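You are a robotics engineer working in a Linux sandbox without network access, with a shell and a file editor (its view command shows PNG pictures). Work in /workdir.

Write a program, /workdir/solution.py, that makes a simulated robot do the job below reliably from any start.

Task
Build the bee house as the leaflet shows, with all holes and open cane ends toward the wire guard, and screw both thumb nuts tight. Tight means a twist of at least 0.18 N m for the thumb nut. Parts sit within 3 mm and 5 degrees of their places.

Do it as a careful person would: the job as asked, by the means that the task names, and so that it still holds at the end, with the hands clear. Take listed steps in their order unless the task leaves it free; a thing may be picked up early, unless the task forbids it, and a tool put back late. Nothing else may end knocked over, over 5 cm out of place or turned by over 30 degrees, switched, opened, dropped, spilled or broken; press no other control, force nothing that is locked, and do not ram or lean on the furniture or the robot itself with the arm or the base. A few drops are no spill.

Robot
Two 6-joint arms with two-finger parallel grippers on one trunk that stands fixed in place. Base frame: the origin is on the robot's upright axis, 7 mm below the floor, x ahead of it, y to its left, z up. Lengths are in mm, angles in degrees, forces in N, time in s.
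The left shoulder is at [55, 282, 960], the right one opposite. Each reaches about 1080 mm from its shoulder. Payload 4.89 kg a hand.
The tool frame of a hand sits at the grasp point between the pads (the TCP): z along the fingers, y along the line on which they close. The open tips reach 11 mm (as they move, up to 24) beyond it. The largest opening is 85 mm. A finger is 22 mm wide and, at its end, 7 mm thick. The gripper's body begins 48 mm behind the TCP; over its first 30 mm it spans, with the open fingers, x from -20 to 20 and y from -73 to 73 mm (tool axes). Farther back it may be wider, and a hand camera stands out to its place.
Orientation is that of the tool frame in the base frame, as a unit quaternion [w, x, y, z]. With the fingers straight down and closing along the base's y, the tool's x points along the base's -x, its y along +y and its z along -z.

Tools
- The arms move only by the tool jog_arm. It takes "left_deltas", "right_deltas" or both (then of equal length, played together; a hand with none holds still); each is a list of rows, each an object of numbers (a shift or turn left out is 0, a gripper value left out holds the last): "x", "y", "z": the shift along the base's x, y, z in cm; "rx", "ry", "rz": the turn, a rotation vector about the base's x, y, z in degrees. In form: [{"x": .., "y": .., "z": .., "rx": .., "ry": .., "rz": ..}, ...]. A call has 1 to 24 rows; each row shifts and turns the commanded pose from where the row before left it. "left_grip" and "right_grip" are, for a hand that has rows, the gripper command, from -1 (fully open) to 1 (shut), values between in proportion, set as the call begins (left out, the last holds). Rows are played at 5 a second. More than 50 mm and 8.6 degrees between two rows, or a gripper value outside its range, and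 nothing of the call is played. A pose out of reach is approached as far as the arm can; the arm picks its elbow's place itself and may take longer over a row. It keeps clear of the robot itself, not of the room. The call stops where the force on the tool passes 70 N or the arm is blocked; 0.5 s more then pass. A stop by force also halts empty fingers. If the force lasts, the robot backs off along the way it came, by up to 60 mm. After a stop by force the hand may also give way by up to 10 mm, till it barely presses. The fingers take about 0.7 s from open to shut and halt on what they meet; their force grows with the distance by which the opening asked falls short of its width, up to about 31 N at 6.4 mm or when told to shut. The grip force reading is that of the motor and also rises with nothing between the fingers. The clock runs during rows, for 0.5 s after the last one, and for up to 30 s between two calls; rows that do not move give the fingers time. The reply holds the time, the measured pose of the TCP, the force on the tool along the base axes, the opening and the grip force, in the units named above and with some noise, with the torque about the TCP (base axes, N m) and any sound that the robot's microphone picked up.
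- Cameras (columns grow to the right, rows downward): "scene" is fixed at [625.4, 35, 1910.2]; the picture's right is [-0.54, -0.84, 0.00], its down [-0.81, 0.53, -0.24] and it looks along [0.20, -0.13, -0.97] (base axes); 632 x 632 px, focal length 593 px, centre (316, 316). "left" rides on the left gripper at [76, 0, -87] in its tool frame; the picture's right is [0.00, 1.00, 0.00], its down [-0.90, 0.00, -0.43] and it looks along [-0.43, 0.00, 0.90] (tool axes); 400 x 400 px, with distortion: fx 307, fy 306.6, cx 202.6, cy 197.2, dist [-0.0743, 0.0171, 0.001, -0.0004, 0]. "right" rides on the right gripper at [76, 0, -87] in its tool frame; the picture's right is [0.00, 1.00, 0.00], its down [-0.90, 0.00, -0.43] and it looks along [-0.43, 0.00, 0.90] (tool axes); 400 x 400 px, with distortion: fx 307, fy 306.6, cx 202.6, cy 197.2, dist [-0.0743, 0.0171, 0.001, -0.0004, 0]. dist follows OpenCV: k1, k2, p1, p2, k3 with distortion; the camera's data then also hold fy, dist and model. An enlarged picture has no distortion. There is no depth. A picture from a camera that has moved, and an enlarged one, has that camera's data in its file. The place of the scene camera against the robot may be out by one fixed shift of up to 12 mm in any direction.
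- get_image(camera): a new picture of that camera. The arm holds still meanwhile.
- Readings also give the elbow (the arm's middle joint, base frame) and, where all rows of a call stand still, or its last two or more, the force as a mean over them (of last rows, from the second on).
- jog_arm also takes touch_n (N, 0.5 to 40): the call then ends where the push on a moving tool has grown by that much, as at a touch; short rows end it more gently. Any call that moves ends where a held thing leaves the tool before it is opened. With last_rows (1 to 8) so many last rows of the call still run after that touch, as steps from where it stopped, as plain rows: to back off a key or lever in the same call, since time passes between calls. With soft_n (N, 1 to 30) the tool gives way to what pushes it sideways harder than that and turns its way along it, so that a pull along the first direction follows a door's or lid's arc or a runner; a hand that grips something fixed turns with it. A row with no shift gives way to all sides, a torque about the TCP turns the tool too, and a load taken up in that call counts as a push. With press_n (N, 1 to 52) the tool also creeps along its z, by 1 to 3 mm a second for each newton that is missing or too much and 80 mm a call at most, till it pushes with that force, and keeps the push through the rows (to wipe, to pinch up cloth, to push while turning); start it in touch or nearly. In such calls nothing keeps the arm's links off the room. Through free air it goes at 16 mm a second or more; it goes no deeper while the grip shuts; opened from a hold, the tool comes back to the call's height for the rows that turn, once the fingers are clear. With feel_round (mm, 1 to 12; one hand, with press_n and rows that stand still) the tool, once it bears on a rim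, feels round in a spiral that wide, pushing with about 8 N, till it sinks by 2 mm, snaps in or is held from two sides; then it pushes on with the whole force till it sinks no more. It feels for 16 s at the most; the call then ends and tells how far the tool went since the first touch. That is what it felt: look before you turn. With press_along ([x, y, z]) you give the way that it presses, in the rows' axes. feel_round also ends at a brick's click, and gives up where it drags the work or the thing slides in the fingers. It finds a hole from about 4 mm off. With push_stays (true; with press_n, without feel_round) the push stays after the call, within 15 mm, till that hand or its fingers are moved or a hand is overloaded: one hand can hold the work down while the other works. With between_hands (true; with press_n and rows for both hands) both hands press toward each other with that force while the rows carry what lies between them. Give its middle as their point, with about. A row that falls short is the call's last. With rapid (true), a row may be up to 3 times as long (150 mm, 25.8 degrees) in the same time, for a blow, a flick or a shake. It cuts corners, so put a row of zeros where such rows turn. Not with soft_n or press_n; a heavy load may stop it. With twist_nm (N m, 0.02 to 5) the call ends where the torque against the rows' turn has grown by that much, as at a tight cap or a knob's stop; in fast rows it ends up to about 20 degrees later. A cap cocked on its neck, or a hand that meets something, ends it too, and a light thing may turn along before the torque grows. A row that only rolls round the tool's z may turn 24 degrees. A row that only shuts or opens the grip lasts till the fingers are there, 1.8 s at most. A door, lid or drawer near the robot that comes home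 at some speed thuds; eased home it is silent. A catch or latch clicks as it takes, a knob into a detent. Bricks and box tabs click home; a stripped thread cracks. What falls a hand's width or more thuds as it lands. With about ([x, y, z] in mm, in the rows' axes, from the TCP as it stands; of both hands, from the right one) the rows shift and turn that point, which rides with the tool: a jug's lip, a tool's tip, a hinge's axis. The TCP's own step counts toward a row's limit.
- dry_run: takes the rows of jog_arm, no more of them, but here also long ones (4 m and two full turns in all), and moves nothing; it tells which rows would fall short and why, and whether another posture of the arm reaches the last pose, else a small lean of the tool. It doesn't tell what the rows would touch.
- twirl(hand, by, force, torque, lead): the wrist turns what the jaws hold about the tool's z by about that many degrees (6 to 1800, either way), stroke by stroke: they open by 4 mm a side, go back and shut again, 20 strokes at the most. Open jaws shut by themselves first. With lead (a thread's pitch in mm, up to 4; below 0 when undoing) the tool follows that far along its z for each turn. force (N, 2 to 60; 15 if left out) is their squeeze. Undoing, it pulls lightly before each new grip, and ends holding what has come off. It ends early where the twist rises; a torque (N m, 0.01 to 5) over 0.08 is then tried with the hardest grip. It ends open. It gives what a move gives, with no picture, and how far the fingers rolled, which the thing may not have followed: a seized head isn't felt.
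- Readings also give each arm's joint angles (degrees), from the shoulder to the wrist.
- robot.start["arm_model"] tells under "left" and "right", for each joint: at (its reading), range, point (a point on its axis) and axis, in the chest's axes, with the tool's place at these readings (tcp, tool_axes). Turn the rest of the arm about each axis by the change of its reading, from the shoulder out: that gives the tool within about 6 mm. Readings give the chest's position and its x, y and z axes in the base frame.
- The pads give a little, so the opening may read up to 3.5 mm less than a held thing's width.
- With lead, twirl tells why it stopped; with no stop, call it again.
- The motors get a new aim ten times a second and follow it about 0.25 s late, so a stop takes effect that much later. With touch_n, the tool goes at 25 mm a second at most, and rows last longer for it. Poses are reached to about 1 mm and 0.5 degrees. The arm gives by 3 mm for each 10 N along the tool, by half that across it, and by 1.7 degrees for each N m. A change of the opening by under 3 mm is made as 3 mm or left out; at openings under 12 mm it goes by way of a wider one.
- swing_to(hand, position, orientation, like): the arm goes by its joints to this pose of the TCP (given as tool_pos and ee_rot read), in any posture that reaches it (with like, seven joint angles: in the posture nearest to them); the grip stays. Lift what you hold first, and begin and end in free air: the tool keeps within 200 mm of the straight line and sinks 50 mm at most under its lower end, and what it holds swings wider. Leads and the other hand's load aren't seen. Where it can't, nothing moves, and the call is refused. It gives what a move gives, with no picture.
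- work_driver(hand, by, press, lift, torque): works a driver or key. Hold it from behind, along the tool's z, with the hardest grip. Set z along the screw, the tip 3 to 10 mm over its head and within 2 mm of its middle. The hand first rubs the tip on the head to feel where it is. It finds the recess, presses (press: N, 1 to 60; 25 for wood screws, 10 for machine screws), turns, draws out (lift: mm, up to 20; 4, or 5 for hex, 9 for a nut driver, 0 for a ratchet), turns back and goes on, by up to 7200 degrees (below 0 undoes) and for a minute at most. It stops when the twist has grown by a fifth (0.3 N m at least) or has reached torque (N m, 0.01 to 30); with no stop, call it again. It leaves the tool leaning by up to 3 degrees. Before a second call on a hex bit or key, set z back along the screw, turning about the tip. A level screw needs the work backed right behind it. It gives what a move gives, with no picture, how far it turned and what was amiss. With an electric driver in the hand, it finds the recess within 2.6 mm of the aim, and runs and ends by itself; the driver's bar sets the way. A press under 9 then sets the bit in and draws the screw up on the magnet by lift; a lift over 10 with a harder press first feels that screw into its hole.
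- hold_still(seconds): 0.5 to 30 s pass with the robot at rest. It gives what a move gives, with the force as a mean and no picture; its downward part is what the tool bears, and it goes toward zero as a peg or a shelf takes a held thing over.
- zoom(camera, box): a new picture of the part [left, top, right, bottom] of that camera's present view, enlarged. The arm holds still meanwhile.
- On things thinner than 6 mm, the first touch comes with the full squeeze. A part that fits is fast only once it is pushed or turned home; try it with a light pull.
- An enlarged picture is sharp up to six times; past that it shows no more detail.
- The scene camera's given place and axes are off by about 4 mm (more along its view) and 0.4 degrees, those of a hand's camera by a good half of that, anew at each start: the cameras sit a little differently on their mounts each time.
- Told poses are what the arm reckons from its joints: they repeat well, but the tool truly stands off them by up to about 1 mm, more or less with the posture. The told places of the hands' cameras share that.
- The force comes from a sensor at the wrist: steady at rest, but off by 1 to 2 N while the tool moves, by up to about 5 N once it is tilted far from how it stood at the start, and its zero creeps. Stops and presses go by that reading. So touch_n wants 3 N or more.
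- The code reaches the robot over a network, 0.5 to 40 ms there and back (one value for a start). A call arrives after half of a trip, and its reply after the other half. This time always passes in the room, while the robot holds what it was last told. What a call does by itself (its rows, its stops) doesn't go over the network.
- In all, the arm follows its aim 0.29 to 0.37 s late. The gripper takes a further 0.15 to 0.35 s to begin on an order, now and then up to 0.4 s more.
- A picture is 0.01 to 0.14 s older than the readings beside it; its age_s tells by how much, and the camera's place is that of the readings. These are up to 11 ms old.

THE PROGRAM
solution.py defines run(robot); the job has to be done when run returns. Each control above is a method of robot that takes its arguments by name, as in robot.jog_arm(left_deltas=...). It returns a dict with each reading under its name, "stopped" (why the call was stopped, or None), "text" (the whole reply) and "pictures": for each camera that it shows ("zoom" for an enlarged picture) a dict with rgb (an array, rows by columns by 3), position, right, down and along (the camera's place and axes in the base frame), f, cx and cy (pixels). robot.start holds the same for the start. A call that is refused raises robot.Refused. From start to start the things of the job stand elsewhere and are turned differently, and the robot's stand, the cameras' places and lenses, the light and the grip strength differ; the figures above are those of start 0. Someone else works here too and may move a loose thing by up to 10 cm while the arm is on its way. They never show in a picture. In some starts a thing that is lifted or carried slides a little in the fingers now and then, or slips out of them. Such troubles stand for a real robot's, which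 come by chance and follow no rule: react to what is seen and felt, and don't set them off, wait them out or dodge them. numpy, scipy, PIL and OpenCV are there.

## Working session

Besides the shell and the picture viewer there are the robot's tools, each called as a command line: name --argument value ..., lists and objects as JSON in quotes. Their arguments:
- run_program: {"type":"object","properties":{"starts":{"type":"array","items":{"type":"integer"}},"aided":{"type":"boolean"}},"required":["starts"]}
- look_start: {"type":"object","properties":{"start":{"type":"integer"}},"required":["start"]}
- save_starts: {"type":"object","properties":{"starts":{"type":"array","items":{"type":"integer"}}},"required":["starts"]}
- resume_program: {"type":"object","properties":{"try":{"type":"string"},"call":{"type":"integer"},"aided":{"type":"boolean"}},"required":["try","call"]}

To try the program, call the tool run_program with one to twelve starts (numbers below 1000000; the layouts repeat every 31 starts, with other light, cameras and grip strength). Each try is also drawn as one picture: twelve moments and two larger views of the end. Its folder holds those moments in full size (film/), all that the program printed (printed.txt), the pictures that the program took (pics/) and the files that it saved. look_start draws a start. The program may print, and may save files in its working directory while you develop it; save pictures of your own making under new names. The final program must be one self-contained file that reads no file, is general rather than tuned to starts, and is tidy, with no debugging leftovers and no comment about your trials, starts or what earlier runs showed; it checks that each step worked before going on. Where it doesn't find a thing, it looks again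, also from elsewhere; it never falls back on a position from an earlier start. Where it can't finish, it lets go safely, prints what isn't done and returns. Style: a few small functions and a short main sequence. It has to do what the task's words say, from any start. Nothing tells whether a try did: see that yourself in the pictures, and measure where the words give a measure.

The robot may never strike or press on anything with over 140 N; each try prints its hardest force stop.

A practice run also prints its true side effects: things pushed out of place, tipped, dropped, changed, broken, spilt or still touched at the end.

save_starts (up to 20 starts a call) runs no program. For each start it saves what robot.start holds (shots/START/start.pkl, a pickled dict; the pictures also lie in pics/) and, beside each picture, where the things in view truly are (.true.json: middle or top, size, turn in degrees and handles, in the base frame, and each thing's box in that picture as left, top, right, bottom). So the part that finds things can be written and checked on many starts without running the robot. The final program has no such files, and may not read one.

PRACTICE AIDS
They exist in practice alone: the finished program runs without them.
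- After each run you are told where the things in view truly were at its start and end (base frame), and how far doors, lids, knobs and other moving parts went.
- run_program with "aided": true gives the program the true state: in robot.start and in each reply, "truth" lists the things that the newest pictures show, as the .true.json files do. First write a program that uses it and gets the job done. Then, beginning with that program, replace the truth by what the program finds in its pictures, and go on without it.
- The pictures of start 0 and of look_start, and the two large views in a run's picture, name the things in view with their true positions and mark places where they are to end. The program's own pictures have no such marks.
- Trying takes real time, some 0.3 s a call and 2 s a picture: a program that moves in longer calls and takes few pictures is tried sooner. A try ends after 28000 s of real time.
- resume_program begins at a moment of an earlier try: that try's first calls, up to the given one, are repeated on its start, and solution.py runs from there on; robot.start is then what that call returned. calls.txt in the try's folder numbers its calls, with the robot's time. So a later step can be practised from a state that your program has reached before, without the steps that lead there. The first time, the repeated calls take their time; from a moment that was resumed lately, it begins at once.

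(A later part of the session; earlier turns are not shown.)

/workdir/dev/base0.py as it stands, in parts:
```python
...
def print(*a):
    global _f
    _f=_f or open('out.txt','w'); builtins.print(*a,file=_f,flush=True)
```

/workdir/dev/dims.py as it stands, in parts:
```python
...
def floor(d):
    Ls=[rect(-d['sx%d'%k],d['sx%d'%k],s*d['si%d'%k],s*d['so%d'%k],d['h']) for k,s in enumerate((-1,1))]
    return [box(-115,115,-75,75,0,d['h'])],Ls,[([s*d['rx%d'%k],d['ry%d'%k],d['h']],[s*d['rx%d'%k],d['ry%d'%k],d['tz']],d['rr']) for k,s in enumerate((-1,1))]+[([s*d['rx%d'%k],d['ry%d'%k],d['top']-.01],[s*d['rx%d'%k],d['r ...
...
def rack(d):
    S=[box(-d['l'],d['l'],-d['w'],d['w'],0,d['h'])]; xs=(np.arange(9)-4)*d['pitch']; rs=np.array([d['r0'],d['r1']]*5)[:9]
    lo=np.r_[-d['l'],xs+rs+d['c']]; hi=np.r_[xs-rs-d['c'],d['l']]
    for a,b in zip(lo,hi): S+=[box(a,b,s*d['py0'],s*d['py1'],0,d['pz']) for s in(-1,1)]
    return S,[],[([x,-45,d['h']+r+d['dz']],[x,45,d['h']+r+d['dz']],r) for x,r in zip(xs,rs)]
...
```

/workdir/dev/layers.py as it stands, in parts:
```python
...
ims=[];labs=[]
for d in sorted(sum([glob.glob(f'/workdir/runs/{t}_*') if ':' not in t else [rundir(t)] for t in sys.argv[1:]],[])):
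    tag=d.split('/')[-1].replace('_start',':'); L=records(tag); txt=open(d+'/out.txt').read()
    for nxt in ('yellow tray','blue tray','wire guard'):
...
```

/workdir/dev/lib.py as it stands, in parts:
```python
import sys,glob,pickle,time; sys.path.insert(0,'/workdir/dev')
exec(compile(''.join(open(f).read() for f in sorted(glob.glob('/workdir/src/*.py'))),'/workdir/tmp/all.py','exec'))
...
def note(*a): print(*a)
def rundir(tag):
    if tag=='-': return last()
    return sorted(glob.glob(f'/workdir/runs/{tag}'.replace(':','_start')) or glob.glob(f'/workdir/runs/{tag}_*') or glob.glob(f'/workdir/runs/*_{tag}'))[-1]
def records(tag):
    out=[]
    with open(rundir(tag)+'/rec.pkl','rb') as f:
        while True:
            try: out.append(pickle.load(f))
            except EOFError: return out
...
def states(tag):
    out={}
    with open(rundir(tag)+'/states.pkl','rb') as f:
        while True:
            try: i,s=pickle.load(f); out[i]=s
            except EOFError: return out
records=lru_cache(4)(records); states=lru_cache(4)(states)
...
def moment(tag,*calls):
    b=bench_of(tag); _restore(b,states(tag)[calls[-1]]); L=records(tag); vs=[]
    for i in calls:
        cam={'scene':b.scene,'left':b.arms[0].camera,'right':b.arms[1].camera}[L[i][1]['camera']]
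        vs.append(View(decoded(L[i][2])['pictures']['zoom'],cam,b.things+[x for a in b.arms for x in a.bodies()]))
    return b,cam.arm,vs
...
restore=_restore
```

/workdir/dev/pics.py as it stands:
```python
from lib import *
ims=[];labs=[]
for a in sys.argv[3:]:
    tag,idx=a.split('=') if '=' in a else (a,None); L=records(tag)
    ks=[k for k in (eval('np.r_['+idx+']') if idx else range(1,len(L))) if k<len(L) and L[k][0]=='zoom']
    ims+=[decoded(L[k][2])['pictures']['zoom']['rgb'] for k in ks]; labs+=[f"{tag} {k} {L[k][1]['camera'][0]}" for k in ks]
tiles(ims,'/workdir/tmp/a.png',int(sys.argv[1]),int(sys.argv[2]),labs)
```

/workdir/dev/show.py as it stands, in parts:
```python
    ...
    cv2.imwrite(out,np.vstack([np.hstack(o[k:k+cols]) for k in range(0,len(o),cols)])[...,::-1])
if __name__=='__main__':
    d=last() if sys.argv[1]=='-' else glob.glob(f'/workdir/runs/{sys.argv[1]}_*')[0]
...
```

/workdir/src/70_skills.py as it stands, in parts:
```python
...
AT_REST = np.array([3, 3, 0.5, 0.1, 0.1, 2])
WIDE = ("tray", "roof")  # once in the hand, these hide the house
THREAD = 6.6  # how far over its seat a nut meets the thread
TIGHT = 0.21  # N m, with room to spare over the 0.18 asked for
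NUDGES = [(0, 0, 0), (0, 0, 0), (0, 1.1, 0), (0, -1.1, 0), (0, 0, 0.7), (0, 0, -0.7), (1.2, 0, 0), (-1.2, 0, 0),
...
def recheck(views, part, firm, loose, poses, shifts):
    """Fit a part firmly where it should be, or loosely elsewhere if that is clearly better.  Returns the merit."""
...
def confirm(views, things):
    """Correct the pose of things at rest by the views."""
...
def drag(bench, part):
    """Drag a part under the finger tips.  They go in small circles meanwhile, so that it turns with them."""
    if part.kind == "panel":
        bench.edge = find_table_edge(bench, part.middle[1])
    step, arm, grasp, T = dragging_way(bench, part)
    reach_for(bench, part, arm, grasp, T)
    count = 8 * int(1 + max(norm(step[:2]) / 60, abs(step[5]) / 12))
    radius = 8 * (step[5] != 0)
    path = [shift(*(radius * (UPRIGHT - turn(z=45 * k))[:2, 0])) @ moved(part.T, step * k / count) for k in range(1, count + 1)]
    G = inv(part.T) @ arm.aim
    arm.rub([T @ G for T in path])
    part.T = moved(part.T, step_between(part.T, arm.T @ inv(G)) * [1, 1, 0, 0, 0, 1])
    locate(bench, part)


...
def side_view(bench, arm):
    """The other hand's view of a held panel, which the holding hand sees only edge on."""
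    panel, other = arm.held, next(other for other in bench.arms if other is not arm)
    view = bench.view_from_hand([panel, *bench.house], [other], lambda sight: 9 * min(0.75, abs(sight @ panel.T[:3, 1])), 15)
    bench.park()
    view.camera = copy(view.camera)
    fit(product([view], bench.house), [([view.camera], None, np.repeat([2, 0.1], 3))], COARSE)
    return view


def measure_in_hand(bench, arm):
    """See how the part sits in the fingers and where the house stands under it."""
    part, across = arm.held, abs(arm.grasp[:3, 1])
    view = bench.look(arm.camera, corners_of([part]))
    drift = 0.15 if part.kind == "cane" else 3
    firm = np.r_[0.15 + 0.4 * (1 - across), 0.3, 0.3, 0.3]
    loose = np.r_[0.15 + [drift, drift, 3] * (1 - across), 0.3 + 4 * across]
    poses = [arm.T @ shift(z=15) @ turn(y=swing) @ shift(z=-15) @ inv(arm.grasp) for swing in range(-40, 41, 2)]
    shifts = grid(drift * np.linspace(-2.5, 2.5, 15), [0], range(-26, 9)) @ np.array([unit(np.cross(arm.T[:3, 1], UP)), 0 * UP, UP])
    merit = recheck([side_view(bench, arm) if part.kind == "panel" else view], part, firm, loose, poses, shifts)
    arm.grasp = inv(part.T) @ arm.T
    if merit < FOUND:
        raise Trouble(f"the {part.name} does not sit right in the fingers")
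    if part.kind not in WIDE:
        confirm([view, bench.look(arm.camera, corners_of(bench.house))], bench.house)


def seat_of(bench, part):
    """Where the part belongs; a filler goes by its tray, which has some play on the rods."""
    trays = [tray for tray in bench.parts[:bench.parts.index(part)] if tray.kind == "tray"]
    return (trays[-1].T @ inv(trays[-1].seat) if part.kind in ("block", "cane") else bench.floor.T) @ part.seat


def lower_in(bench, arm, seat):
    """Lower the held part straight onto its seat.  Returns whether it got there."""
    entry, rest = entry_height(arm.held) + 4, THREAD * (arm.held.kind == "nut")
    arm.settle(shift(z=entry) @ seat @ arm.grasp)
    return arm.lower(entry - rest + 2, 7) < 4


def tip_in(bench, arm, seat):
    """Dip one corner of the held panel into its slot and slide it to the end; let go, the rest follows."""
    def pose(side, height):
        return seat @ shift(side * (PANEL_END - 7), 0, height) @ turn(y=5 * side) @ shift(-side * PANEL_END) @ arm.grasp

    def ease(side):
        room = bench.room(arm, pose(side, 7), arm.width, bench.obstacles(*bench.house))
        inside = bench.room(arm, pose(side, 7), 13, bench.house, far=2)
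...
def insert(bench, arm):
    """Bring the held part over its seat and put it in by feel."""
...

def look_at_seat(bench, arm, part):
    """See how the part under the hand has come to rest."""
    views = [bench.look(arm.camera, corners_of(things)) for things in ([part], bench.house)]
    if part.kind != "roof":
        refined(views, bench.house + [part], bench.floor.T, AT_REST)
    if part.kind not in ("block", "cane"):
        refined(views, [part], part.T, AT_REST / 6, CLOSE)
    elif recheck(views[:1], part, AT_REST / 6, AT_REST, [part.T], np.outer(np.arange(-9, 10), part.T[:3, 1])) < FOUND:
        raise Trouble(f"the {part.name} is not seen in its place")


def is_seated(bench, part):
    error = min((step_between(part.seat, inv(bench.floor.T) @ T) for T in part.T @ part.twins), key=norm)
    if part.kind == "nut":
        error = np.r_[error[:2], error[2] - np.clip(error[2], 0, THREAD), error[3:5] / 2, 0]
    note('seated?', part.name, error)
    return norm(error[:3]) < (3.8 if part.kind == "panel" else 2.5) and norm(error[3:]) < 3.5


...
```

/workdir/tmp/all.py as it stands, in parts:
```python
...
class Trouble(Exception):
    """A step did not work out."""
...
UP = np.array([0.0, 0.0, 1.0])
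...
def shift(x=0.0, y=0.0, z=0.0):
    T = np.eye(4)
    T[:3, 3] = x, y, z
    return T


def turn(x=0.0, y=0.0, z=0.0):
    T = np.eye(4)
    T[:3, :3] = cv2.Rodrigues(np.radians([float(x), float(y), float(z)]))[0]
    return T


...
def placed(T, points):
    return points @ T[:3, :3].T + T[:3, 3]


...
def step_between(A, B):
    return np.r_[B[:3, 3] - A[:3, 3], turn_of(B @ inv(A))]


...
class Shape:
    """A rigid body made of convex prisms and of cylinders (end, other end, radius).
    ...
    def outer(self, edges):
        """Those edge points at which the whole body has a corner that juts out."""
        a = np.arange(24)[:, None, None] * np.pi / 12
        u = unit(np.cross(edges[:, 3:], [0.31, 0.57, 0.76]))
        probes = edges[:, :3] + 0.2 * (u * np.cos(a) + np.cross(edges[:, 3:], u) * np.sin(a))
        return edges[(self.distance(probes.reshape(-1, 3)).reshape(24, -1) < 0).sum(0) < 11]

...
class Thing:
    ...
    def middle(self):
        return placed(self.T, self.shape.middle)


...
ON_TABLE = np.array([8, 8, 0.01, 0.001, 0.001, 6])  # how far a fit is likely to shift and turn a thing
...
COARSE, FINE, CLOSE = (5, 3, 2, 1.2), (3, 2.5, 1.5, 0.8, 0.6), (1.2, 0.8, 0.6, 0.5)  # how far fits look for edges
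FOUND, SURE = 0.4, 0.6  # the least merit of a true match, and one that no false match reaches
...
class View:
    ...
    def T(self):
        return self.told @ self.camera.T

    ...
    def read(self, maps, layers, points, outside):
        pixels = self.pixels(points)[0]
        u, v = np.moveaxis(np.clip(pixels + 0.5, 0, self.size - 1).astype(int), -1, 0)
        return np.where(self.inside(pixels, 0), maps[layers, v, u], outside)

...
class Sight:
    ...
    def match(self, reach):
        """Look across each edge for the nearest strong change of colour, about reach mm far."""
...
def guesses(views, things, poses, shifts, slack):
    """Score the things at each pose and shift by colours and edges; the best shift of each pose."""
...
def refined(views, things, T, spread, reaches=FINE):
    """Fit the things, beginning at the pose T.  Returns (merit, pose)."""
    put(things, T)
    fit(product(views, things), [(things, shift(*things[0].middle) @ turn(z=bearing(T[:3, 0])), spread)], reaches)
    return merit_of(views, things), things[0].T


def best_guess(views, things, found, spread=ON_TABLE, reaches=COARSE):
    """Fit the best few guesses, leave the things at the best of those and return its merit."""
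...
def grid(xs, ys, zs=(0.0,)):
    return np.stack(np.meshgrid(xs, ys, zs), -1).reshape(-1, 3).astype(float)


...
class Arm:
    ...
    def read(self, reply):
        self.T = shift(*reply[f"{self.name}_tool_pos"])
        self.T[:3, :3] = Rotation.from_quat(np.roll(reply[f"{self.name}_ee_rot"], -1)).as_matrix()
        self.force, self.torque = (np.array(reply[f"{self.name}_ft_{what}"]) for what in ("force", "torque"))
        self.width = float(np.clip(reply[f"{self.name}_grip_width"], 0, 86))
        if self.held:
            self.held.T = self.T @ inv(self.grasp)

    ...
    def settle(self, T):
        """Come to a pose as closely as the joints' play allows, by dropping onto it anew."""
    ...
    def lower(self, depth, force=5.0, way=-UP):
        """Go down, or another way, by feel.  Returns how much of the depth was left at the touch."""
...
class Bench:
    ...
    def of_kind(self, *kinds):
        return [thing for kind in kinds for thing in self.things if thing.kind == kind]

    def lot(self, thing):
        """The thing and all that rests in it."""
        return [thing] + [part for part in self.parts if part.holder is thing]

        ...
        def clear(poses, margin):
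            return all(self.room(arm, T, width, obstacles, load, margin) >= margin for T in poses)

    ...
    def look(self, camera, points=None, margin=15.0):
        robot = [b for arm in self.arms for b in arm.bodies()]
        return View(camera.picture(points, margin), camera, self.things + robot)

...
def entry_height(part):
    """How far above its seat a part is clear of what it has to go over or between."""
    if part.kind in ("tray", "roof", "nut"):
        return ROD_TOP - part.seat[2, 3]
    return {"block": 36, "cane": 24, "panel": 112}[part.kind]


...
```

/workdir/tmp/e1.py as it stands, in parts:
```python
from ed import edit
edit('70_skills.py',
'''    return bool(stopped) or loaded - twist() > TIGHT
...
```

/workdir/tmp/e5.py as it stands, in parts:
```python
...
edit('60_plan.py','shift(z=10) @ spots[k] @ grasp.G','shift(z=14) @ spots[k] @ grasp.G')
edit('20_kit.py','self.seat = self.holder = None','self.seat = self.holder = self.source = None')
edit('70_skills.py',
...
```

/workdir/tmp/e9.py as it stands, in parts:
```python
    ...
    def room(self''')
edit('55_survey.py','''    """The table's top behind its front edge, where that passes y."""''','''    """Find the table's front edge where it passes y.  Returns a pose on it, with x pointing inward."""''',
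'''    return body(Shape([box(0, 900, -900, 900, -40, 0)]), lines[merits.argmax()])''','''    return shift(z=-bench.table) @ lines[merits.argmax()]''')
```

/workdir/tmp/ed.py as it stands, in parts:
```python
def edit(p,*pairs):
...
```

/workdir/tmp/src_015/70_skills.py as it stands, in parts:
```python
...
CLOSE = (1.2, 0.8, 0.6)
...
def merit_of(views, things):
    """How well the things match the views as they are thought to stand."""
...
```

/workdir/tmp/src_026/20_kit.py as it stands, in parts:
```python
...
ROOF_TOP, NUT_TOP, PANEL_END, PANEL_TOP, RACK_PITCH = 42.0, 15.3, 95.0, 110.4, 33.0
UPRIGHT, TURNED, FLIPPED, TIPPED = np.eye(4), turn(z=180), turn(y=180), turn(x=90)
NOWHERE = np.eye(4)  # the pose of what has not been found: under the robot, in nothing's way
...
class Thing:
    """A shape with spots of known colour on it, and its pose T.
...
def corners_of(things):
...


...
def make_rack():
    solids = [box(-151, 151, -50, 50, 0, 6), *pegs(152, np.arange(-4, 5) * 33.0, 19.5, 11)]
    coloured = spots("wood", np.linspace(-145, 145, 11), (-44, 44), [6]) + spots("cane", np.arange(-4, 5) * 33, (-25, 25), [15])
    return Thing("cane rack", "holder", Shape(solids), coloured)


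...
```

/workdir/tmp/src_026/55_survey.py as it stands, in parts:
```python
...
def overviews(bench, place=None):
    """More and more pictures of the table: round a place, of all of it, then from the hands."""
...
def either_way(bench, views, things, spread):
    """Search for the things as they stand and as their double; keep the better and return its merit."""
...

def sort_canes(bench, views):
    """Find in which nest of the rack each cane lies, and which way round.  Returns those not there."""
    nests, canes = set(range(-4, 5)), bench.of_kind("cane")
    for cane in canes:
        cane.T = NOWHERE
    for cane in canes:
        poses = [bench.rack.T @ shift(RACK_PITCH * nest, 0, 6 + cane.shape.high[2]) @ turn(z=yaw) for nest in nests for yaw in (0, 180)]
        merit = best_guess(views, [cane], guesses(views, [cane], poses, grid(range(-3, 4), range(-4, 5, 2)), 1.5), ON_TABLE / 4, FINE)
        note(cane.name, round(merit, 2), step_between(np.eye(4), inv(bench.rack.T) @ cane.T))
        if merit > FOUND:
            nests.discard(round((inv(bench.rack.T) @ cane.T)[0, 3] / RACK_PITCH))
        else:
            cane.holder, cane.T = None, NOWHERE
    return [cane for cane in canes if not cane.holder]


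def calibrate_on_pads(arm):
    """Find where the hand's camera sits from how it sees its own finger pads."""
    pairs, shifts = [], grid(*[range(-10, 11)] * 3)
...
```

View /workdir/tmp/a.png

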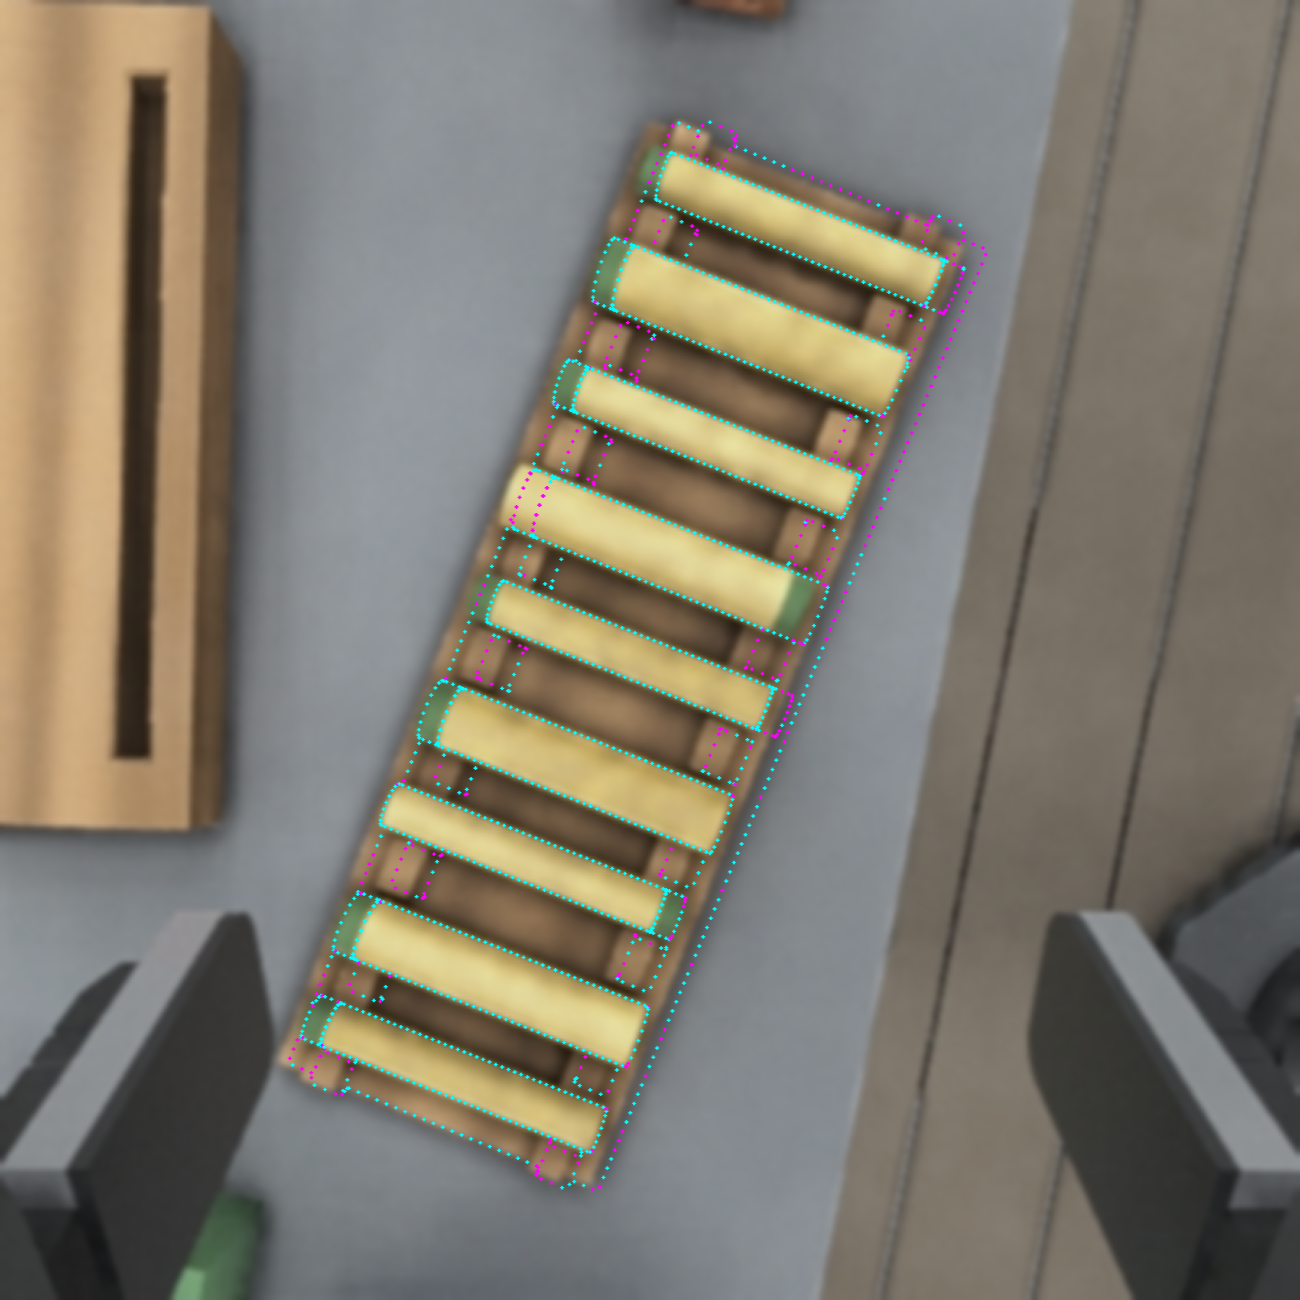

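```bash
cd /workdir/tmp && cat > e2.py <<'EOF'
from ed import edit
edit('20_kit.py','''    return Thing("cane rack", "holder", Shape(solids), coloured)''','''    return Thing("cane rack", "holder", Shape(solids), coloured, doubles=[TURNED])''')
edit('55_survey.py','def sort_canes(...','''
def sort_canes(bench, views):
    """Find in which nest of the rack each cane lies, and which way round.  Returns those not there."""
    nests, canes, shifts = set(range(-4, 5)), bench.of_kind("cane"), grid(range(-4, 5), range(-10, 11))
    for cane in canes:
        cane.T = NOWHERE
    for cane in canes:
        poses = [bench.rack.T @ shift(RACK_PITCH * nest, 0, 6 + cane.shape.high[2]) @ way for nest in nests for way in cane.doubles]
        best_guess(views, [cane], guesses(views, [cane], poses, shifts, 1.5), ON_TABLE / 4, FINE)
        merit = best_guess(views, [cane], guesses(views, [cane], cane.T @ cane.doubles, shifts, 1.5), ON_TABLE / 4, FINE)
        note(cane.name, round(merit, 2), step_between(np.eye(4), inv(bench.rack.T) @ cane.T))
        if merit > FOUND:
            nests.discard(round((inv(bench.rack.T) @ cane.T)[0, 3] / RACK_PITCH))
        else:
            cane.holder, cane.T = None, NOWHERE
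    refined(views, [bench.rack], bench.rack.T, ON_TABLE, COARSE)
    return [cane for cane in canes if not cane.holder]
''','''grid(range(-4, 5), range(-10, 11))
''','''grid(range(-4, 5), range(-10, 11)) @ bench.rack.T[:3, :3].T
''')
edit('70_skills.py',
'''WIDE = ("tray", "roof")  # once in the hand, these hide the house
''','''WIDE = ("tray", "roof")  # once in the hand, these hide the house
FILLERS = ("block", "cane")
''',
'''    """See how the part sits in the fingers and where the house stands under it."""''','''    """See how the part sits in the fingers.  Returns the hand's view."""''',
'''    if part.kind not in WIDE:
        confirm([view, bench.look(arm.camera, corners_of(bench.house))], bench.house)
''','''    return view
''',
'''if part.kind in ("block", "cane") else bench.floor.T''','''if part.kind in FILLERS else bench.floor.T''',
'def lower_in(...','''
def lower_in(bench, arm, seat):
    """Lower the held part straight onto its seat.  Returns whether it got there."""
    part = arm.held
    entry, rest = entry_height(part) + 4, THREAD * (part.kind == "nut")
    arm.settle(shift(z=entry) @ seat @ arm.grasp)
    if arm.lower(entry - rest + 2, 7) > 4:
        return False
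    if part.kind in FILLERS:  # an end that catches on something swings up in the fingers
        measure_in_hand(bench, arm)
        note('level?', round(np.degrees(part.T[2, 1]), 1))
        return abs(part.T[2, 1]) < 0.05
    return True
''',
'''        measure_in_hand(bench, arm)
        seat = seat_of''','''        view = measure_in_hand(bench, arm)
        if part.kind not in WIDE:
            confirm([view, bench.look(arm.camera, corners_of(bench.house))], bench.house)
        seat = seat_of''',
'def look_at_seat(...','''
def look_at_seat(bench, arm, part):
    """See how the part under the hand has come to rest; a filler might be shifted, tilted or the wrong way round."""
    views = [bench.look(arm.camera, corners_of(things)) for things in ([part], bench.house)]
    poses = [part.T @ shift(z=0.8 * abs(tilt)) @ turn(x=tilt) @ way for tilt in (-5.4, 0, 5.4) for way in part.doubles]
    if part.kind != "roof":
        refined(views, bench.house + [part], bench.floor.T, AT_REST)
    if part.kind not in FILLERS:
        refined(views, [part], part.T, AT_REST / 6, CLOSE)
    elif recheck(views[:1], part, AT_REST / 6, AT_REST, poses, np.outer(np.arange(-9, 10), part.T[:3, 1])) < FOUND:
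        raise Trouble(f"the {part.name} is not seen in its place")
''')
EOF
python e2.py; cat > t_seat.py <<'EOF'
import sys; sys.path.insert(0,"/workdir/dev")
from lib import *
import lib,re,os
from multiprocessing import Pool
def one(tag):
    out=[]; N=[]; lib.note=lambda *a:N.append(a)
    if not os.path.exists(rundir(tag)+'/states.pkl'): return []
    lines=open(rundir(tag)+'/out.txt').read().split('\n')
    for l,n in zip(lines,lines[1:]):
        m=re.match(r'\[(\d+) \d+s\] recheck (drilled block|thick cane|thin cane)',l)
        if m and 'seated?' in n:
            i=int(m[1])
            if records(tag)[i-1][0]!='zoom': continue
            b,arm,vs=moment(tag,i-1,i)
            part=next(p for p in b.parts if p.name==m[2] and p.holder is None)
            it=iter(vs); b.look=lambda *a:next(it); N.clear()
            try: look_at_seat(b,arm,part); ok=is_seated(b,part)
            except Trouble: ok=None
            out.append((tag,i,ok,*N[0][1:]))
    return out
if __name__=='__main__':
    tags=[d.split('/')[-1].replace('_start',':') for t in sys.argv[1:] for d in sorted(glob.glob(f'/workdir/runs/{t}_*'))]
    with Pool(2) as p: R=sum(p.map(one,tags),[])
    for r in R:
        if not r[2] or r[5]>r[4]+0.03 and (norm(r[6][3:])>3 or norm(r[6][:3])>2.5): print(*r)
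    print(len(R))
EOF
time python t_seat.py 026 023
cat > t_rack.py <<'EOF'
import sys; sys.path.insert(0,"/workdir/dev")
from lib import *
import lib,re,os
from multiprocessing import Pool
def one(tag):
    N=[]; lib.note=lambda *a:N.append(a)
    if not os.path.exists(rundir(tag)+'/states.pkl'): return None
    i=int(re.search(r'\[(\d+) \d+s\] inspect cane rack',open(rundir(tag)+'/out.txt').read())[1])
    b,arm,vs=moment(tag,i)
    m=either_way(b,vs,b.lot(b.rack),ON_TABLE); T=b.rack.T; N.clear()
    sort_canes(b,vs)
    print(tag,round(m,2),round(merit_of(vs,b.lot(b.rack)),2),step_between(T,b.rack.T)[[0,1,5]],np.array([n[1] for n in N]),np.array([(inv(b.rack.T)@c.T)[1,3] for c in b.of_kind('cane')]).round(1),flush=True)
if __name__=='__main__':
    tags=[d.split('/')[-1].replace('_start',':') for t in sys.argv[1:] for d in sorted(glob.glob(f'/workdir/runs/{t}_*'))]
    with Pool(2) as p: p.map(one,tags)
EOF
time python t_rack.py 026 023 019
```

```text
026:204 139 False drilled block 0.38 0.85 [0.03 1.76 3.67 5.18 0.05 0.02]
026:204 390 True thin cane 0.68 0.74 [ 0.01 -1.67  2.16  0.1   0.05 -0.02]
026:209 191 False thick cane 0.58 0.89 [  -0.01   -0.01    0.34   -0.18   -0.03 -179.97]
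026:209 295 False thin cane 0.66 0.87 [ -0.01  -6.08  -0.53   0.    -0.06 179.99]
026:209 313 False thin cane 0.56 0.75 [   0.     -5.96   -0.22    0.04    0.21 -179.99]
241
026:205 0.69 0.88 [0.15 0.52 0.  ] [0.9  0.9  0.9  0.86 0.9  0.88 0.88 0.85 0.84] [ 0.8 -0.7 -0.7 -0.6  0.9 -0.8 -0.7 -0.5 -0.6]
026:200 0.71 0.9 [0.08 0.21 0.01] [0.91 0.9  0.89 0.88 0.9  0.88 0.88 0.83 0.81] [-0.9  0.9 -0.9 -0.9  0.9 -0.9 -0.9 -1.  -0.8]
026:206 0.69 0.9 [ 0.08 -0.23  0.01] [0.92 0.9  0.87 0.87 0.92 0.88 0.88 0.83 0.82] [ 0.9 -0.8 -0.7 -0.8 -0.8 -0.8 -0.8 -0.7  0.8]
026:201 0.71 0.91 [-0.24  2.11 -0.  ] [0.92 0.91 0.91 0.87 0.92 0.88 0.89 0.87 0.86] [-0.7 -0.7  0.8 -0.9 -0.8 -0.8  0.7 -0.9 -0.8]
026:207 0.67 0.91 [0.01 0.77 0.01] [0.91 0.9  0.9  0.89 0.93 0.9  0.89 0.88 0.85] [ 0.9 -0.7 -0.6 -0.9 -0.6 -0.6 -0.8  0.8 -0.8]
026:202 0.7 0.89 [0.16 0.67 0.02] [0.89 0.9  0.88 0.88 0.9  0.89 0.88 0.88 0.83] [ 0.8 -0.7 -0.7 -0.6  0.6 -0.5 -0.7 -0.7 -0.7]
026:208 0.67 0.89 [0.03 0.6  0.01] [0.88 0.86 0.86 0.87 0.91 0.9  0.85 0.85 0.81] [-0.9 -0.9  1.  -0.9  0.8 -0.9 -1.  -0.9 -1. ]
026:203 0.69 0.89 [-0.02  1.37  0.02] [0.9  0.9  0.9  0.89 0.93 0.92 0.9  0.86 0.84] [-0.7 -0.9  0.8 -0.8 -0.8 -0.8  0.7 -0.7 -0.7]
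026:209 0.69 0.89 [0.4  0.74 0.03] [0.91 0.89 0.88 0.89 0.9  0.9  0.89 0.89 0.83] [ 0.8 -0.7 -0.8 -0.8 -0.7 -0.8 -0.7  0.8 -0.7]
026:204 0.69 0.88 [0.15 0.19 0.02] [0.89 0.9  0.89 0.88 0.91 0.91 0.91 0.81 0.79] [-0.8 -0.8  0.5 -0.8 -0.8 -0.8 -0.7  0.5 -0.8]
026:210 0.68 0.89 [ 0.11 -0.04  0.04] [0.91 0.9  0.89 0.87 0.92 0.88 0.88 0.86 0.82] [-0.8 -0.6  0.7 -0.9 -0.8  0.8 -0.8 -0.7 -0.9]
023:70 0.68 0.91 [ 0.13 -0.01  0.02] [0.92 0.88 0.86 0.86 0.91 0.9  0.87 0.88 0.88] [-0.7  0.5 -0.7 -0.6 -0.6 -0.6 -0.6 -0.7  0.5]
026:211 0.68 0.88 [0.21 1.01 0.03] [0.9  0.9  0.9  0.87 0.91 0.89 0.89 0.89 0.86] [-0.8 -0.9 -0.8  0.8 -0.8  0.9 -0.8 -1.  -0.7]
023:72 0.7 0.9 [-0.01  0.97  0.  ] [0.93 0.9  0.88 0.85 0.91 0.91 0.9  0.88 0.86] [ 0.9 -0.8 -0.9 -0.7 -0.9  1.  -0.9 -0.6 -0.9]
023:62 0.71 0.91 [ 0.13 -0.07  0.  ] [0.93 0.92 0.91 0.89 0.9  0.9  0.89 0.87 0.82] [-0.7 -0.7  0.7 -0.7 -0.7 -0.7 -0.9  0.5 -0.6]
023:74 0.67 0.89 [ 0.07  0.67 -0.  ] [0.92 0.9  0.9  0.89 0.9  0.89 0.88 0.88 0.77] [ 0.9 -0.6 -0.5 -0.6 -0.7 -0.7  0.8 -0.6 -0.4]
023:64 0.7 0.9 [0.09 0.35 0.02] [0.92 0.91 0.89 0.89 0.89 0.89 0.87 0.86 0.85] [-0.8  0.6 -0.8 -0.8 -0.8 -0.9 -0.9  0.3 -0.8]
023:75 0.66 0.91 [0.17 0.76 0.02] [0.93 0.93 0.91 0.89 0.92 0.92 0.9  0.89 0.86] [ 0.9 -0.7 -0.9 -0.7 -0.8 -0.7  0.6 -0.7 -0.8]
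023:65 0.7 0.9 [-0.01  0.85  0.  ] [0.93 0.92 0.9  0.9  0.92 0.91 0.88 0.87 0.86] [ 0.6 -0.8 -0.8 -0.7 -0.7 -0.9 -0.8  0.5 -0.7]
023:77 0.71 0.91 [ 0.09 -0.12  0.02] [0.93 0.91 0.88 0.88 0.88 0.89 0.87 0.87 0.86] [ 0.9 -0.9 -0.9 -0.9  0.9 -0.9 -1.  -1.  -0.7]
023:79 0.66 0.88 [0.07 1.3  0.04] [0.93 0.89 0.89 0.87 0.91 0.89 0.87 0.86 0.75] [ 0.6 -0.6 -0.6 -0.4 -0.6 -0.6 -0.6  0.7 -0.4]
019:64 0.68 0.9 [0.09 0.22 0.02] [0.92 0.91 0.9  0.89 0.9  0.89 0.88 0.88 0.84] [-0.9 -0.8  0.6 -0.9 -0.9 -0.9 -1.   0.3 -0.9]
023:80 0.67 0.88 [0.2  0.41 0.  ] [0.9  0.89 0.87 0.84 0.92 0.88 0.87 0.82 0.81] [ 0.8 -0.8 -0.7 -0.7 -0.8 -0.8 -0.8  0.7 -0.7]
019:65 0.69 0.89 [-0.03  0.81  0.02] [0.92 0.9  0.89 0.88 0.91 0.9  0.88 0.87 0.85] [-0.8  0.6 -0.8 -0.8 -0.8  0.5 -0.7 -0.7 -0.9]
023:81 0.67 0.87 [0.14 0.33 0.01] [0.9  0.9  0.83 0.83 0.92 0.85 0.85 0.84 0.79] [-0.7 -0.8  0.6 -0.6 -0.7  0.7 -0.8 -0.5 -0.8]
019:66 0.69 0.88 [ 0.08  0.41 -0.03] [0.88 0.88 0.88 0.87 0.91 0.9  0.89 0.87 0.73] [-0.8 -0.8 -0.8  0.8  0.9 -0.7 -0.7 -0.8 -0.7]
023:82 0.67 0.89 [0.09 0.58 0.  ] [0.9  0.91 0.85 0.84 0.89 0.89 0.88 0.88 0.87] [-0.9 -0.9  0.9 -1.1 -0.9  0.9 -0.8 -0.9 -0.9]
019:70 0.68 0.9 [ 0.11 -0.15  0.01] [0.9  0.89 0.87 0.88 0.91 0.89 0.87 0.86 0.82] [-0.9 -0.9 -0.9  0.8 -0.6 -1.   0.8 -0.7 -0.8]
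019:62 0.71 0.91 [ 0.12 -0.37  0.03] [0.92 0.91 0.9  0.89 0.93 0.91 0.9  0.85 0.85] [-0.8 -0.8  0.5 -0.7 -0.6 -0.7 -0.9  0.6 -0.7]
019:71 0.7 0.91 [-0.22  1.36  0.02] [0.92 0.9  0.9  0.89 0.93 0.91 0.9  0.92 0.77] [ 0.7 -0.8 -0.7 -0.8  0.9 -0.8 -0.7 -0.8 -0.8]
019:72 0.68 0.89 [-0.01  1.12  0.  ] [0.92 0.9  0.9  0.87 0.92 0.91 0.89 0.87 0.86] [ 0.9 -0.8 -0.8 -0.7 -0.7  1.  -0.8 -0.8 -0.9]
019:79 0.7 0.88 [0.01 1.31 0.02] [0.91 0.9  0.9  0.92 0.91 0.9  0.87 0.85 0.75] [-0.6 -0.7  0.7 -0.7 -0.6 -0.6 -0.7  0.8 -0.7]
019:73 0.67 0.91 [0.16 0.66 0.01] [0.93 0.92 0.92 0.92 0.91 0.9  0.89 0.87 0.82] [-0.8 -0.8  0.8 -0.6 -0.8 -0.8  1.  -0.9 -0.8]
019:74 0.67 0.9 [0.05 0.57 0.01] [0.9  0.9  0.9  0.9  0.92 0.9  0.9  0.82 0.8 ] [-0.7 -0.7  0.8 -0.7 -0.8 -0.8 -0.7  0.7 -0.9]
019:75 0.65 0.89 [0.16 0.47 0.  ] [0.92 0.91 0.89 0.87 0.9  0.9  0.9  0.86 0.82] [-0.6  0.8 -0.7 -0.8 -0.7 -0.7 -0.8 -0.8  0.8]
019:77 0.73 0.9 [-0.21  2.    0.02] [0.93 0.92 0.92 0.89 0.93 0.92 0.91 0.89 0.79] [ 0.8 -0.9 -0.9 -0.9 -0.7 -0.8  0.7 -0.8 -0.8]
real	1m6.629s
user	2m10.097s
sys	0m1.144s

real	1m8.336s
user	1m59.909s
sys	0m2.033s
```

```bash
cd /workdir && cat > dev/margins.py <<'EOF'
import glob,re,sys,numpy as np,collections
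R=collections.defaultdict(list)
for d in sorted(sum([glob.glob(f'/workdir/runs/{t}_*') for t in sys.argv[1:]],[])):
    L=open(d+'/out.txt').read().split('\n')
    for a,b in zip(L,L[1:]):
        if ' either ' in a:
            m=np.array(a.split('either [')[1].strip(']').split(),float)
            if len(m)==4:
                name=re.search(r'inspect ([a-z ]+) (left|right)',b)[1]; x,y=max(m[0],m[3]),max(m[1],m[2])
                R[name].append((round(abs(x-y),2),round(max(x,y),2),d.split('/')[-1].replace('_start',':')+'@'+a[1:].split()[0]))
for k,v in R.items(): print(k,len(v),np.median([x[0] for x in v]),' '.join(f'{a}/{b}/{c}' for a,b,c in sorted(v)[:7]))
EOF
python dev/margins.py 019 023 026
```

```text
blue tray 61 0.19 0.0/0.01/023:62@251 0.08/0.89/026:203@54 0.11/0.8/026:210@57 0.11/0.83/023:64@13 0.12/0.85/023:72@13 0.12/0.85/023:81@59 0.12/0.89/023:79@55
thumb nut 101 0.36 0.0/0.0/023:72@520 0.0/0.0/023:80@109 0.0/0.0/023:80@119 0.0/0.0/023:80@137 0.0/0.0/023:80@157 0.0/0.0/023:80@164 0.0/0.0/023:80@173
drilled block 49 0.26 0.15/0.86/023:75@43 0.15/0.87/026:201@42 0.16/0.81/026:202@36 0.16/0.86/026:211@46 0.16/0.87/026:200@45 0.16/0.88/023:64@44 0.16/0.88/023:82@46
green tray 26 0.225 0.08/0.88/023:65@81 0.16/0.85/026:203@56 0.16/0.86/023:72@56 0.16/0.87/023:81@57 0.18/0.77/026:210@55 0.18/0.84/026:201@61 0.19/0.85/023:79@57
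yellow tray 25 0.14 0.06/0.85/023:74@57 0.07/0.84/026:201@57 0.1/0.86/026:208@55 0.11/0.81/026:205@55 0.11/0.82/023:80@58 0.11/0.82/026:200@54 0.11/0.86/023:62@58
panel stand 24 0.295 0.25/0.89/023:72@60 0.25/0.9/023:82@62 0.25/0.9/026:206@62 0.26/0.84/023:70@60 0.26/0.91/023:64@60 0.26/0.92/023:81@61 0.27/0.84/023:62@60
thin cane 6 0.235 0.17/0.8/026:211@328 0.18/0.82/026:210@322 0.23/0.88/026:210@368 0.24/0.81/026:210@377 0.24/0.91/023:70@316 0.26/0.85/026:210@359
thick cane 1 0.12 0.12/0.75/023:75@194
wire guard 106 0.0 0.0/0.0/026:204@1013 0.0/0.0/026:204@1018 0.0/0.0/026:204@1022 0.0/0.0/026:204@1034 0.0/0.0/026:204@1041 0.0/0.0/026:204@1048 0.0/0.0/026:204@1054
```

```bash
cd /workdir/dev && python pics.py 4 480 $(for s in 200 201 202 203 204 205 206 207 208 209 210 211; do echo -n "026:$s=$(grep -oP '^\[\K\d+(?= \d+s\] scene )' ../runs/026_start$s/out.txt) "; done); grep -h "edge" ../runs/026_start204/out.txt ../runs/025_start64/out.txt
```

```text
[496 1213s] edge 0.24616893 [460.49  44.29 743.57   0.     0.   -12.  ] 463.48894874846036
[1000 3939s] edge 0.5866731 [ 509.49 -321.93  743.57    0.      0.    -12.  ] 463.48894874846036
[4 744s] edge 0.5964043 [616.98 200.32 731.69   0.     0.    -5.  ] 609.9752549370702
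[32 844s] edge 0.595364 [615.98 190.61 731.69   0.     0.    -4.5 ] 609.9752549370702
[129 1114s] edge 0.59711605 [608.98 101.25 731.69   0.     0.    -4.5 ] 609.9752549370702
```

View /workdir/tmp/a.png

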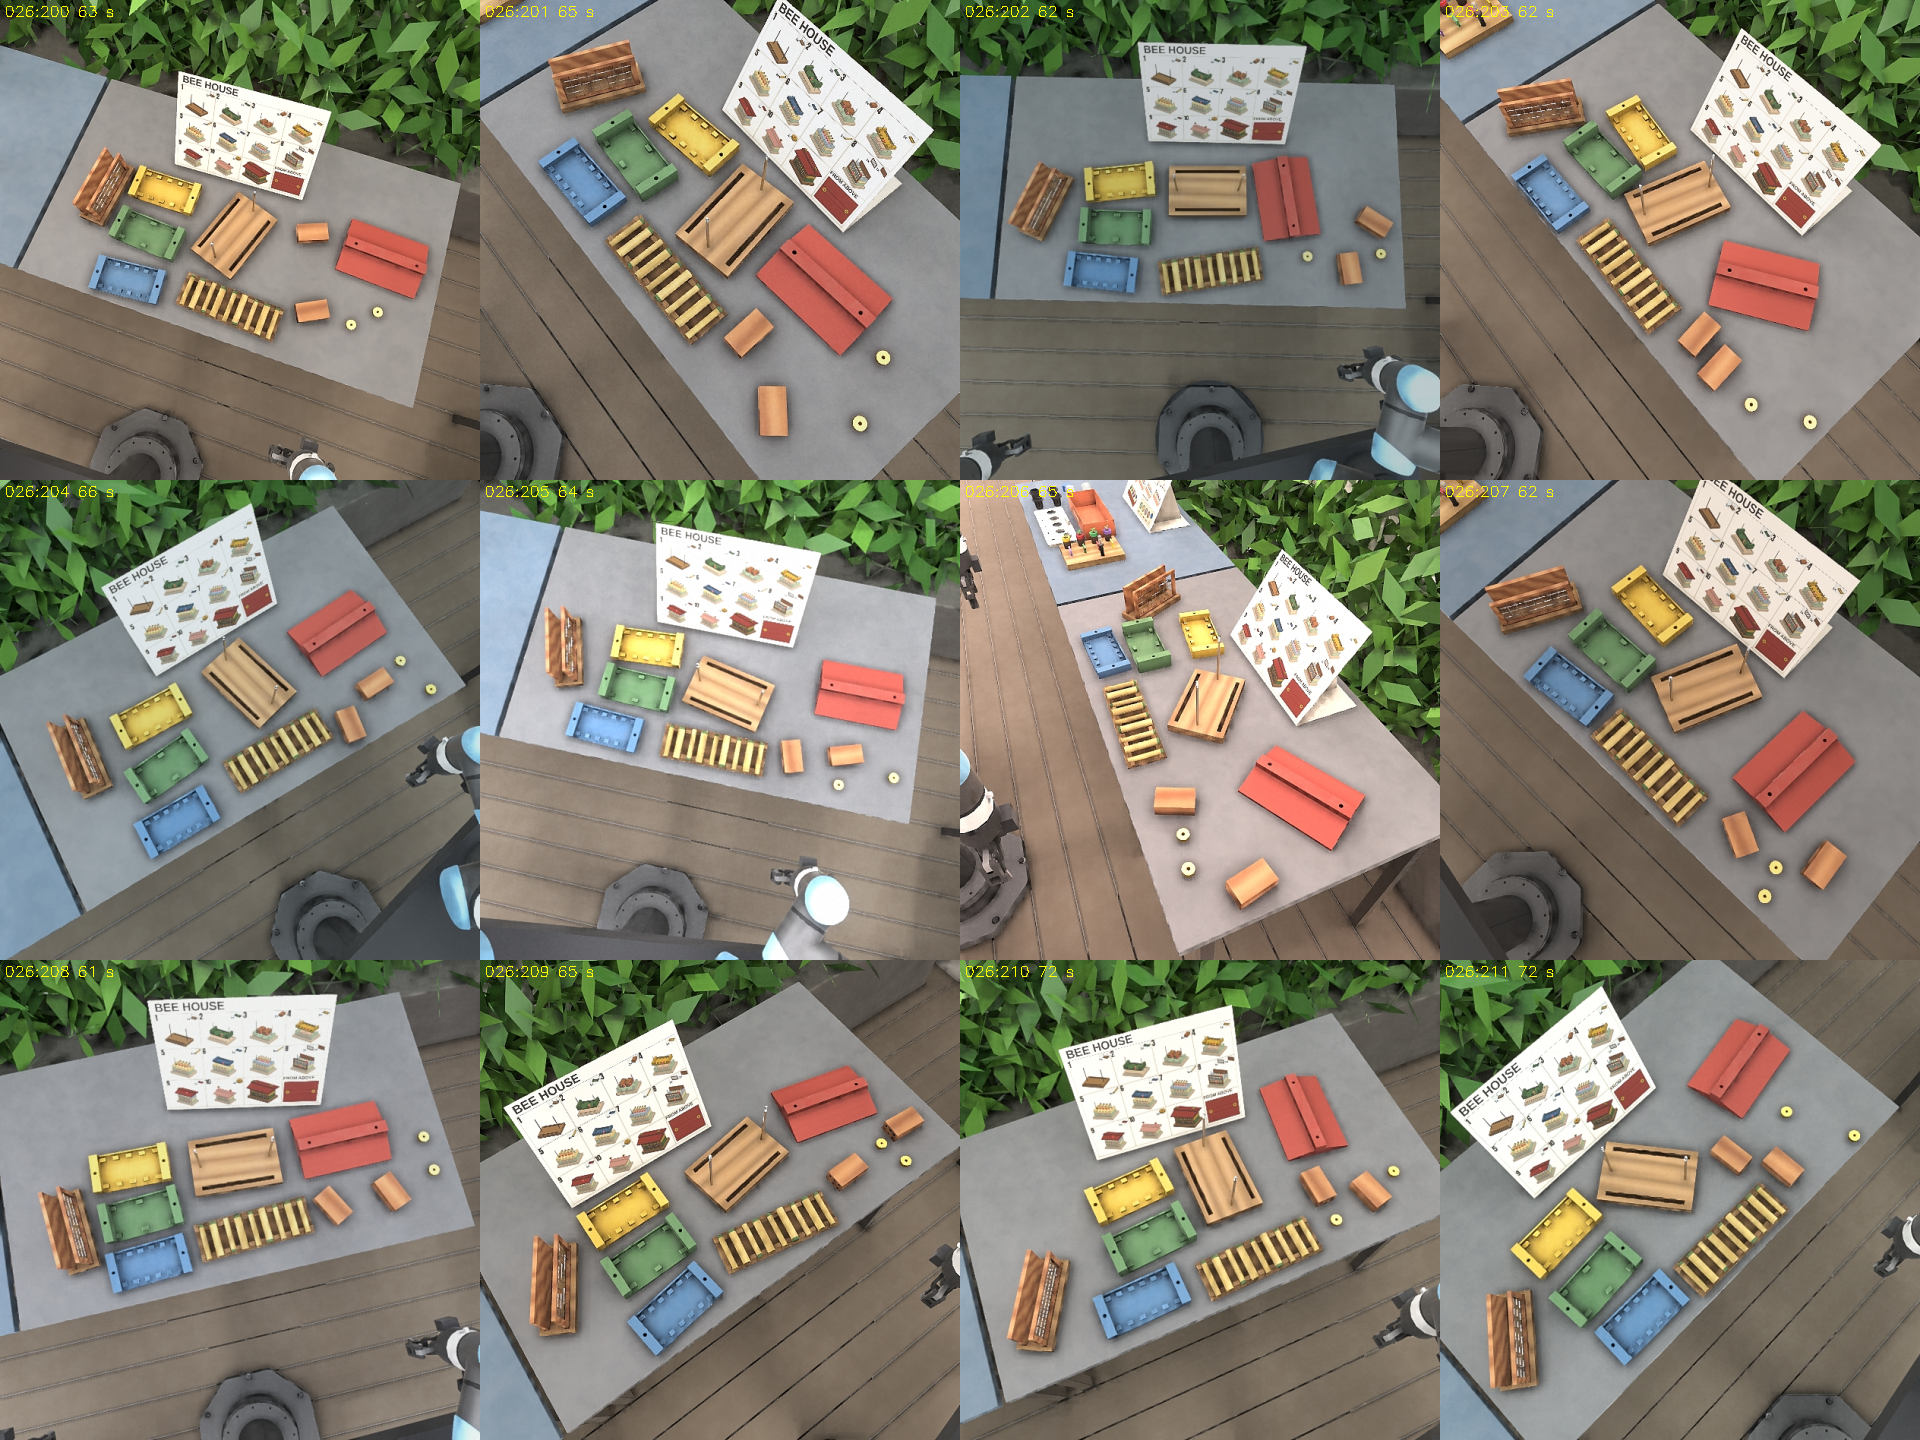

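```bash
cd /workdir/tmp && cat > e3.py <<'EOF'
from ed import edit
edit('55_survey.py','def find_table_edge(...','''
def find_table_edge(bench):
    """Find the line in front of all the things at which the table's colour ends.  Returns a pose under it."""
    def colours(inward):
        pixels = view.pixels(points + inward * lines[:, None, :3, 0])[0].astype("f4")
        return np.log(10 + cv2.remap(view.image, pixels, None, cv2.INTER_LINEAR, borderMode=cv2.BORDER_REPLICATE))

    view, ways = next(overviews(bench)), [turn(z=yaw) for yaw in np.arange(-22, 22, 0.25)]
    lines = np.array([way @ shift((bench.area.corners @ way[:3, 0]).min() - gap) for way in ways for gap in range(150)])
    points = lines[:, None, :3, 3] + np.arange(-400, 401, 20)[:, None] * lines[:, None, :3, 1] + bench.table * UP
    inside = colours(3)
    contrast = np.minimum(*(norm(colours(far) - inside, axis=2) for far in (-3, -25))) - norm(colours(9) - inside, axis=2) / 2
    merits = np.median(contrast, axis=1)
    note('edge', merits.max(), step_between(np.eye(4), lines[merits.argmax()]), merits.argmax() % 150, merits.reshape(-1, 150).max(0)[abs(np.arange(150) - merits.argmax() % 150) > 9].max())
    if merits.max() < 0.1:
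        raise Trouble("the table's edge can't be found")
    return lines[merits.argmax()]
''')
edit('70_skills.py','find_table_edge(bench, part.middle[1])','find_table_edge(bench)')
EOF
python e3.py; cat > t_edge.py <<'EOF'
import sys; sys.path.insert(0,"/workdir/dev")
from lib import *
import lib,re,os
tags=[d.split('/')[-1].replace('_start',':') for t in sys.argv[1:] for d in sorted(glob.glob(f'/workdir/runs/{t}_*'))]
ims=[]
for tag in tags:
    i=int(re.search(r'\[(\d+) \d+s\] scene ',open(rundir(tag)+'/out.txt').read())[1])
    b,arm,vs=moment(tag,i); S=states(tag); restore(b,S[min(k for k in S if k>i)])
    lib.overviews=lambda b:iter(vs); print(tag,end=' ')
    E=find_table_edge(b); im=vs[0].image.clip(0,255).astype('u1')
    for q in vs[0].pixels(placed(E,grid([0],range(-600,601,30),[b.table])))[0]: cv2.circle(im,tuple((q*16).astype(int)),16,(255,0,255),-1,cv2.LINE_AA,4)
    ims.append(im)
tiles(ims[:12],'/workdir/tmp/a.png',4,400,tags[:12])
EOF
time python t_edge.py 026 023
```

```text
026:200 edge 0.6796587 [582.97 -25.45   0.     0.     0.    -2.5 ] 18 0.094374016
026:201 edge 0.6909569 [605.88  82.46   0.     0.     0.     7.75] 42 0.40813994
026:202 edge 0.52783453 [ 587.1  -138.24    0.      0.      0.    -13.25] 21 0.06524047
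026:203 edge 0.6249115 [641.47  90.15   0.     0.     0.     8.  ] 11 0.26973757
026:204 edge 0.65544957 [ 553.3  -117.61    0.      0.      0.    -12.  ] 20 0.2078246
026:205 edge 0.6377236 [596.99 -70.66   0.     0.     0.    -6.75] 34 0.0977203
026:206 edge 0.60429823 [608.21   5.31   0.     0.     0.     0.5 ] 31 0.13721423
026:207 edge 0.64729 [563.94  74.24   0.     0.     0.     7.5 ] 22 0.20652927
026:208 edge 0.59425676 [593.29  -7.77   0.     0.     0.    -0.75] 40 0.2528777
026:209 edge 0.7569017 [ 652.39 -123.86    0.      0.      0.    -10.75] 14 0.4499286
026:210 Traceback (most recent call last):
  File "/workdir/tmp/t_edge.py", line 10, in <module>
    E=find_table_edge(b); im=vs[0].image.clip(0,255).astype('u1')
  File "/workdir/tmp/all.py", line 1067, in find_table_edge
    lines = np.array([way @ shift((bench.area.corners @ way[:3, 0]).min() - gap) for way in ways for gap in range(150)])
                                   ^^^^^^^^^^^^^^^^^^
AttributeError: 'NoneType' object has no attribute 'corners'

real	0m8.330s
user	0m10.132s
sys	0m0.762s
```

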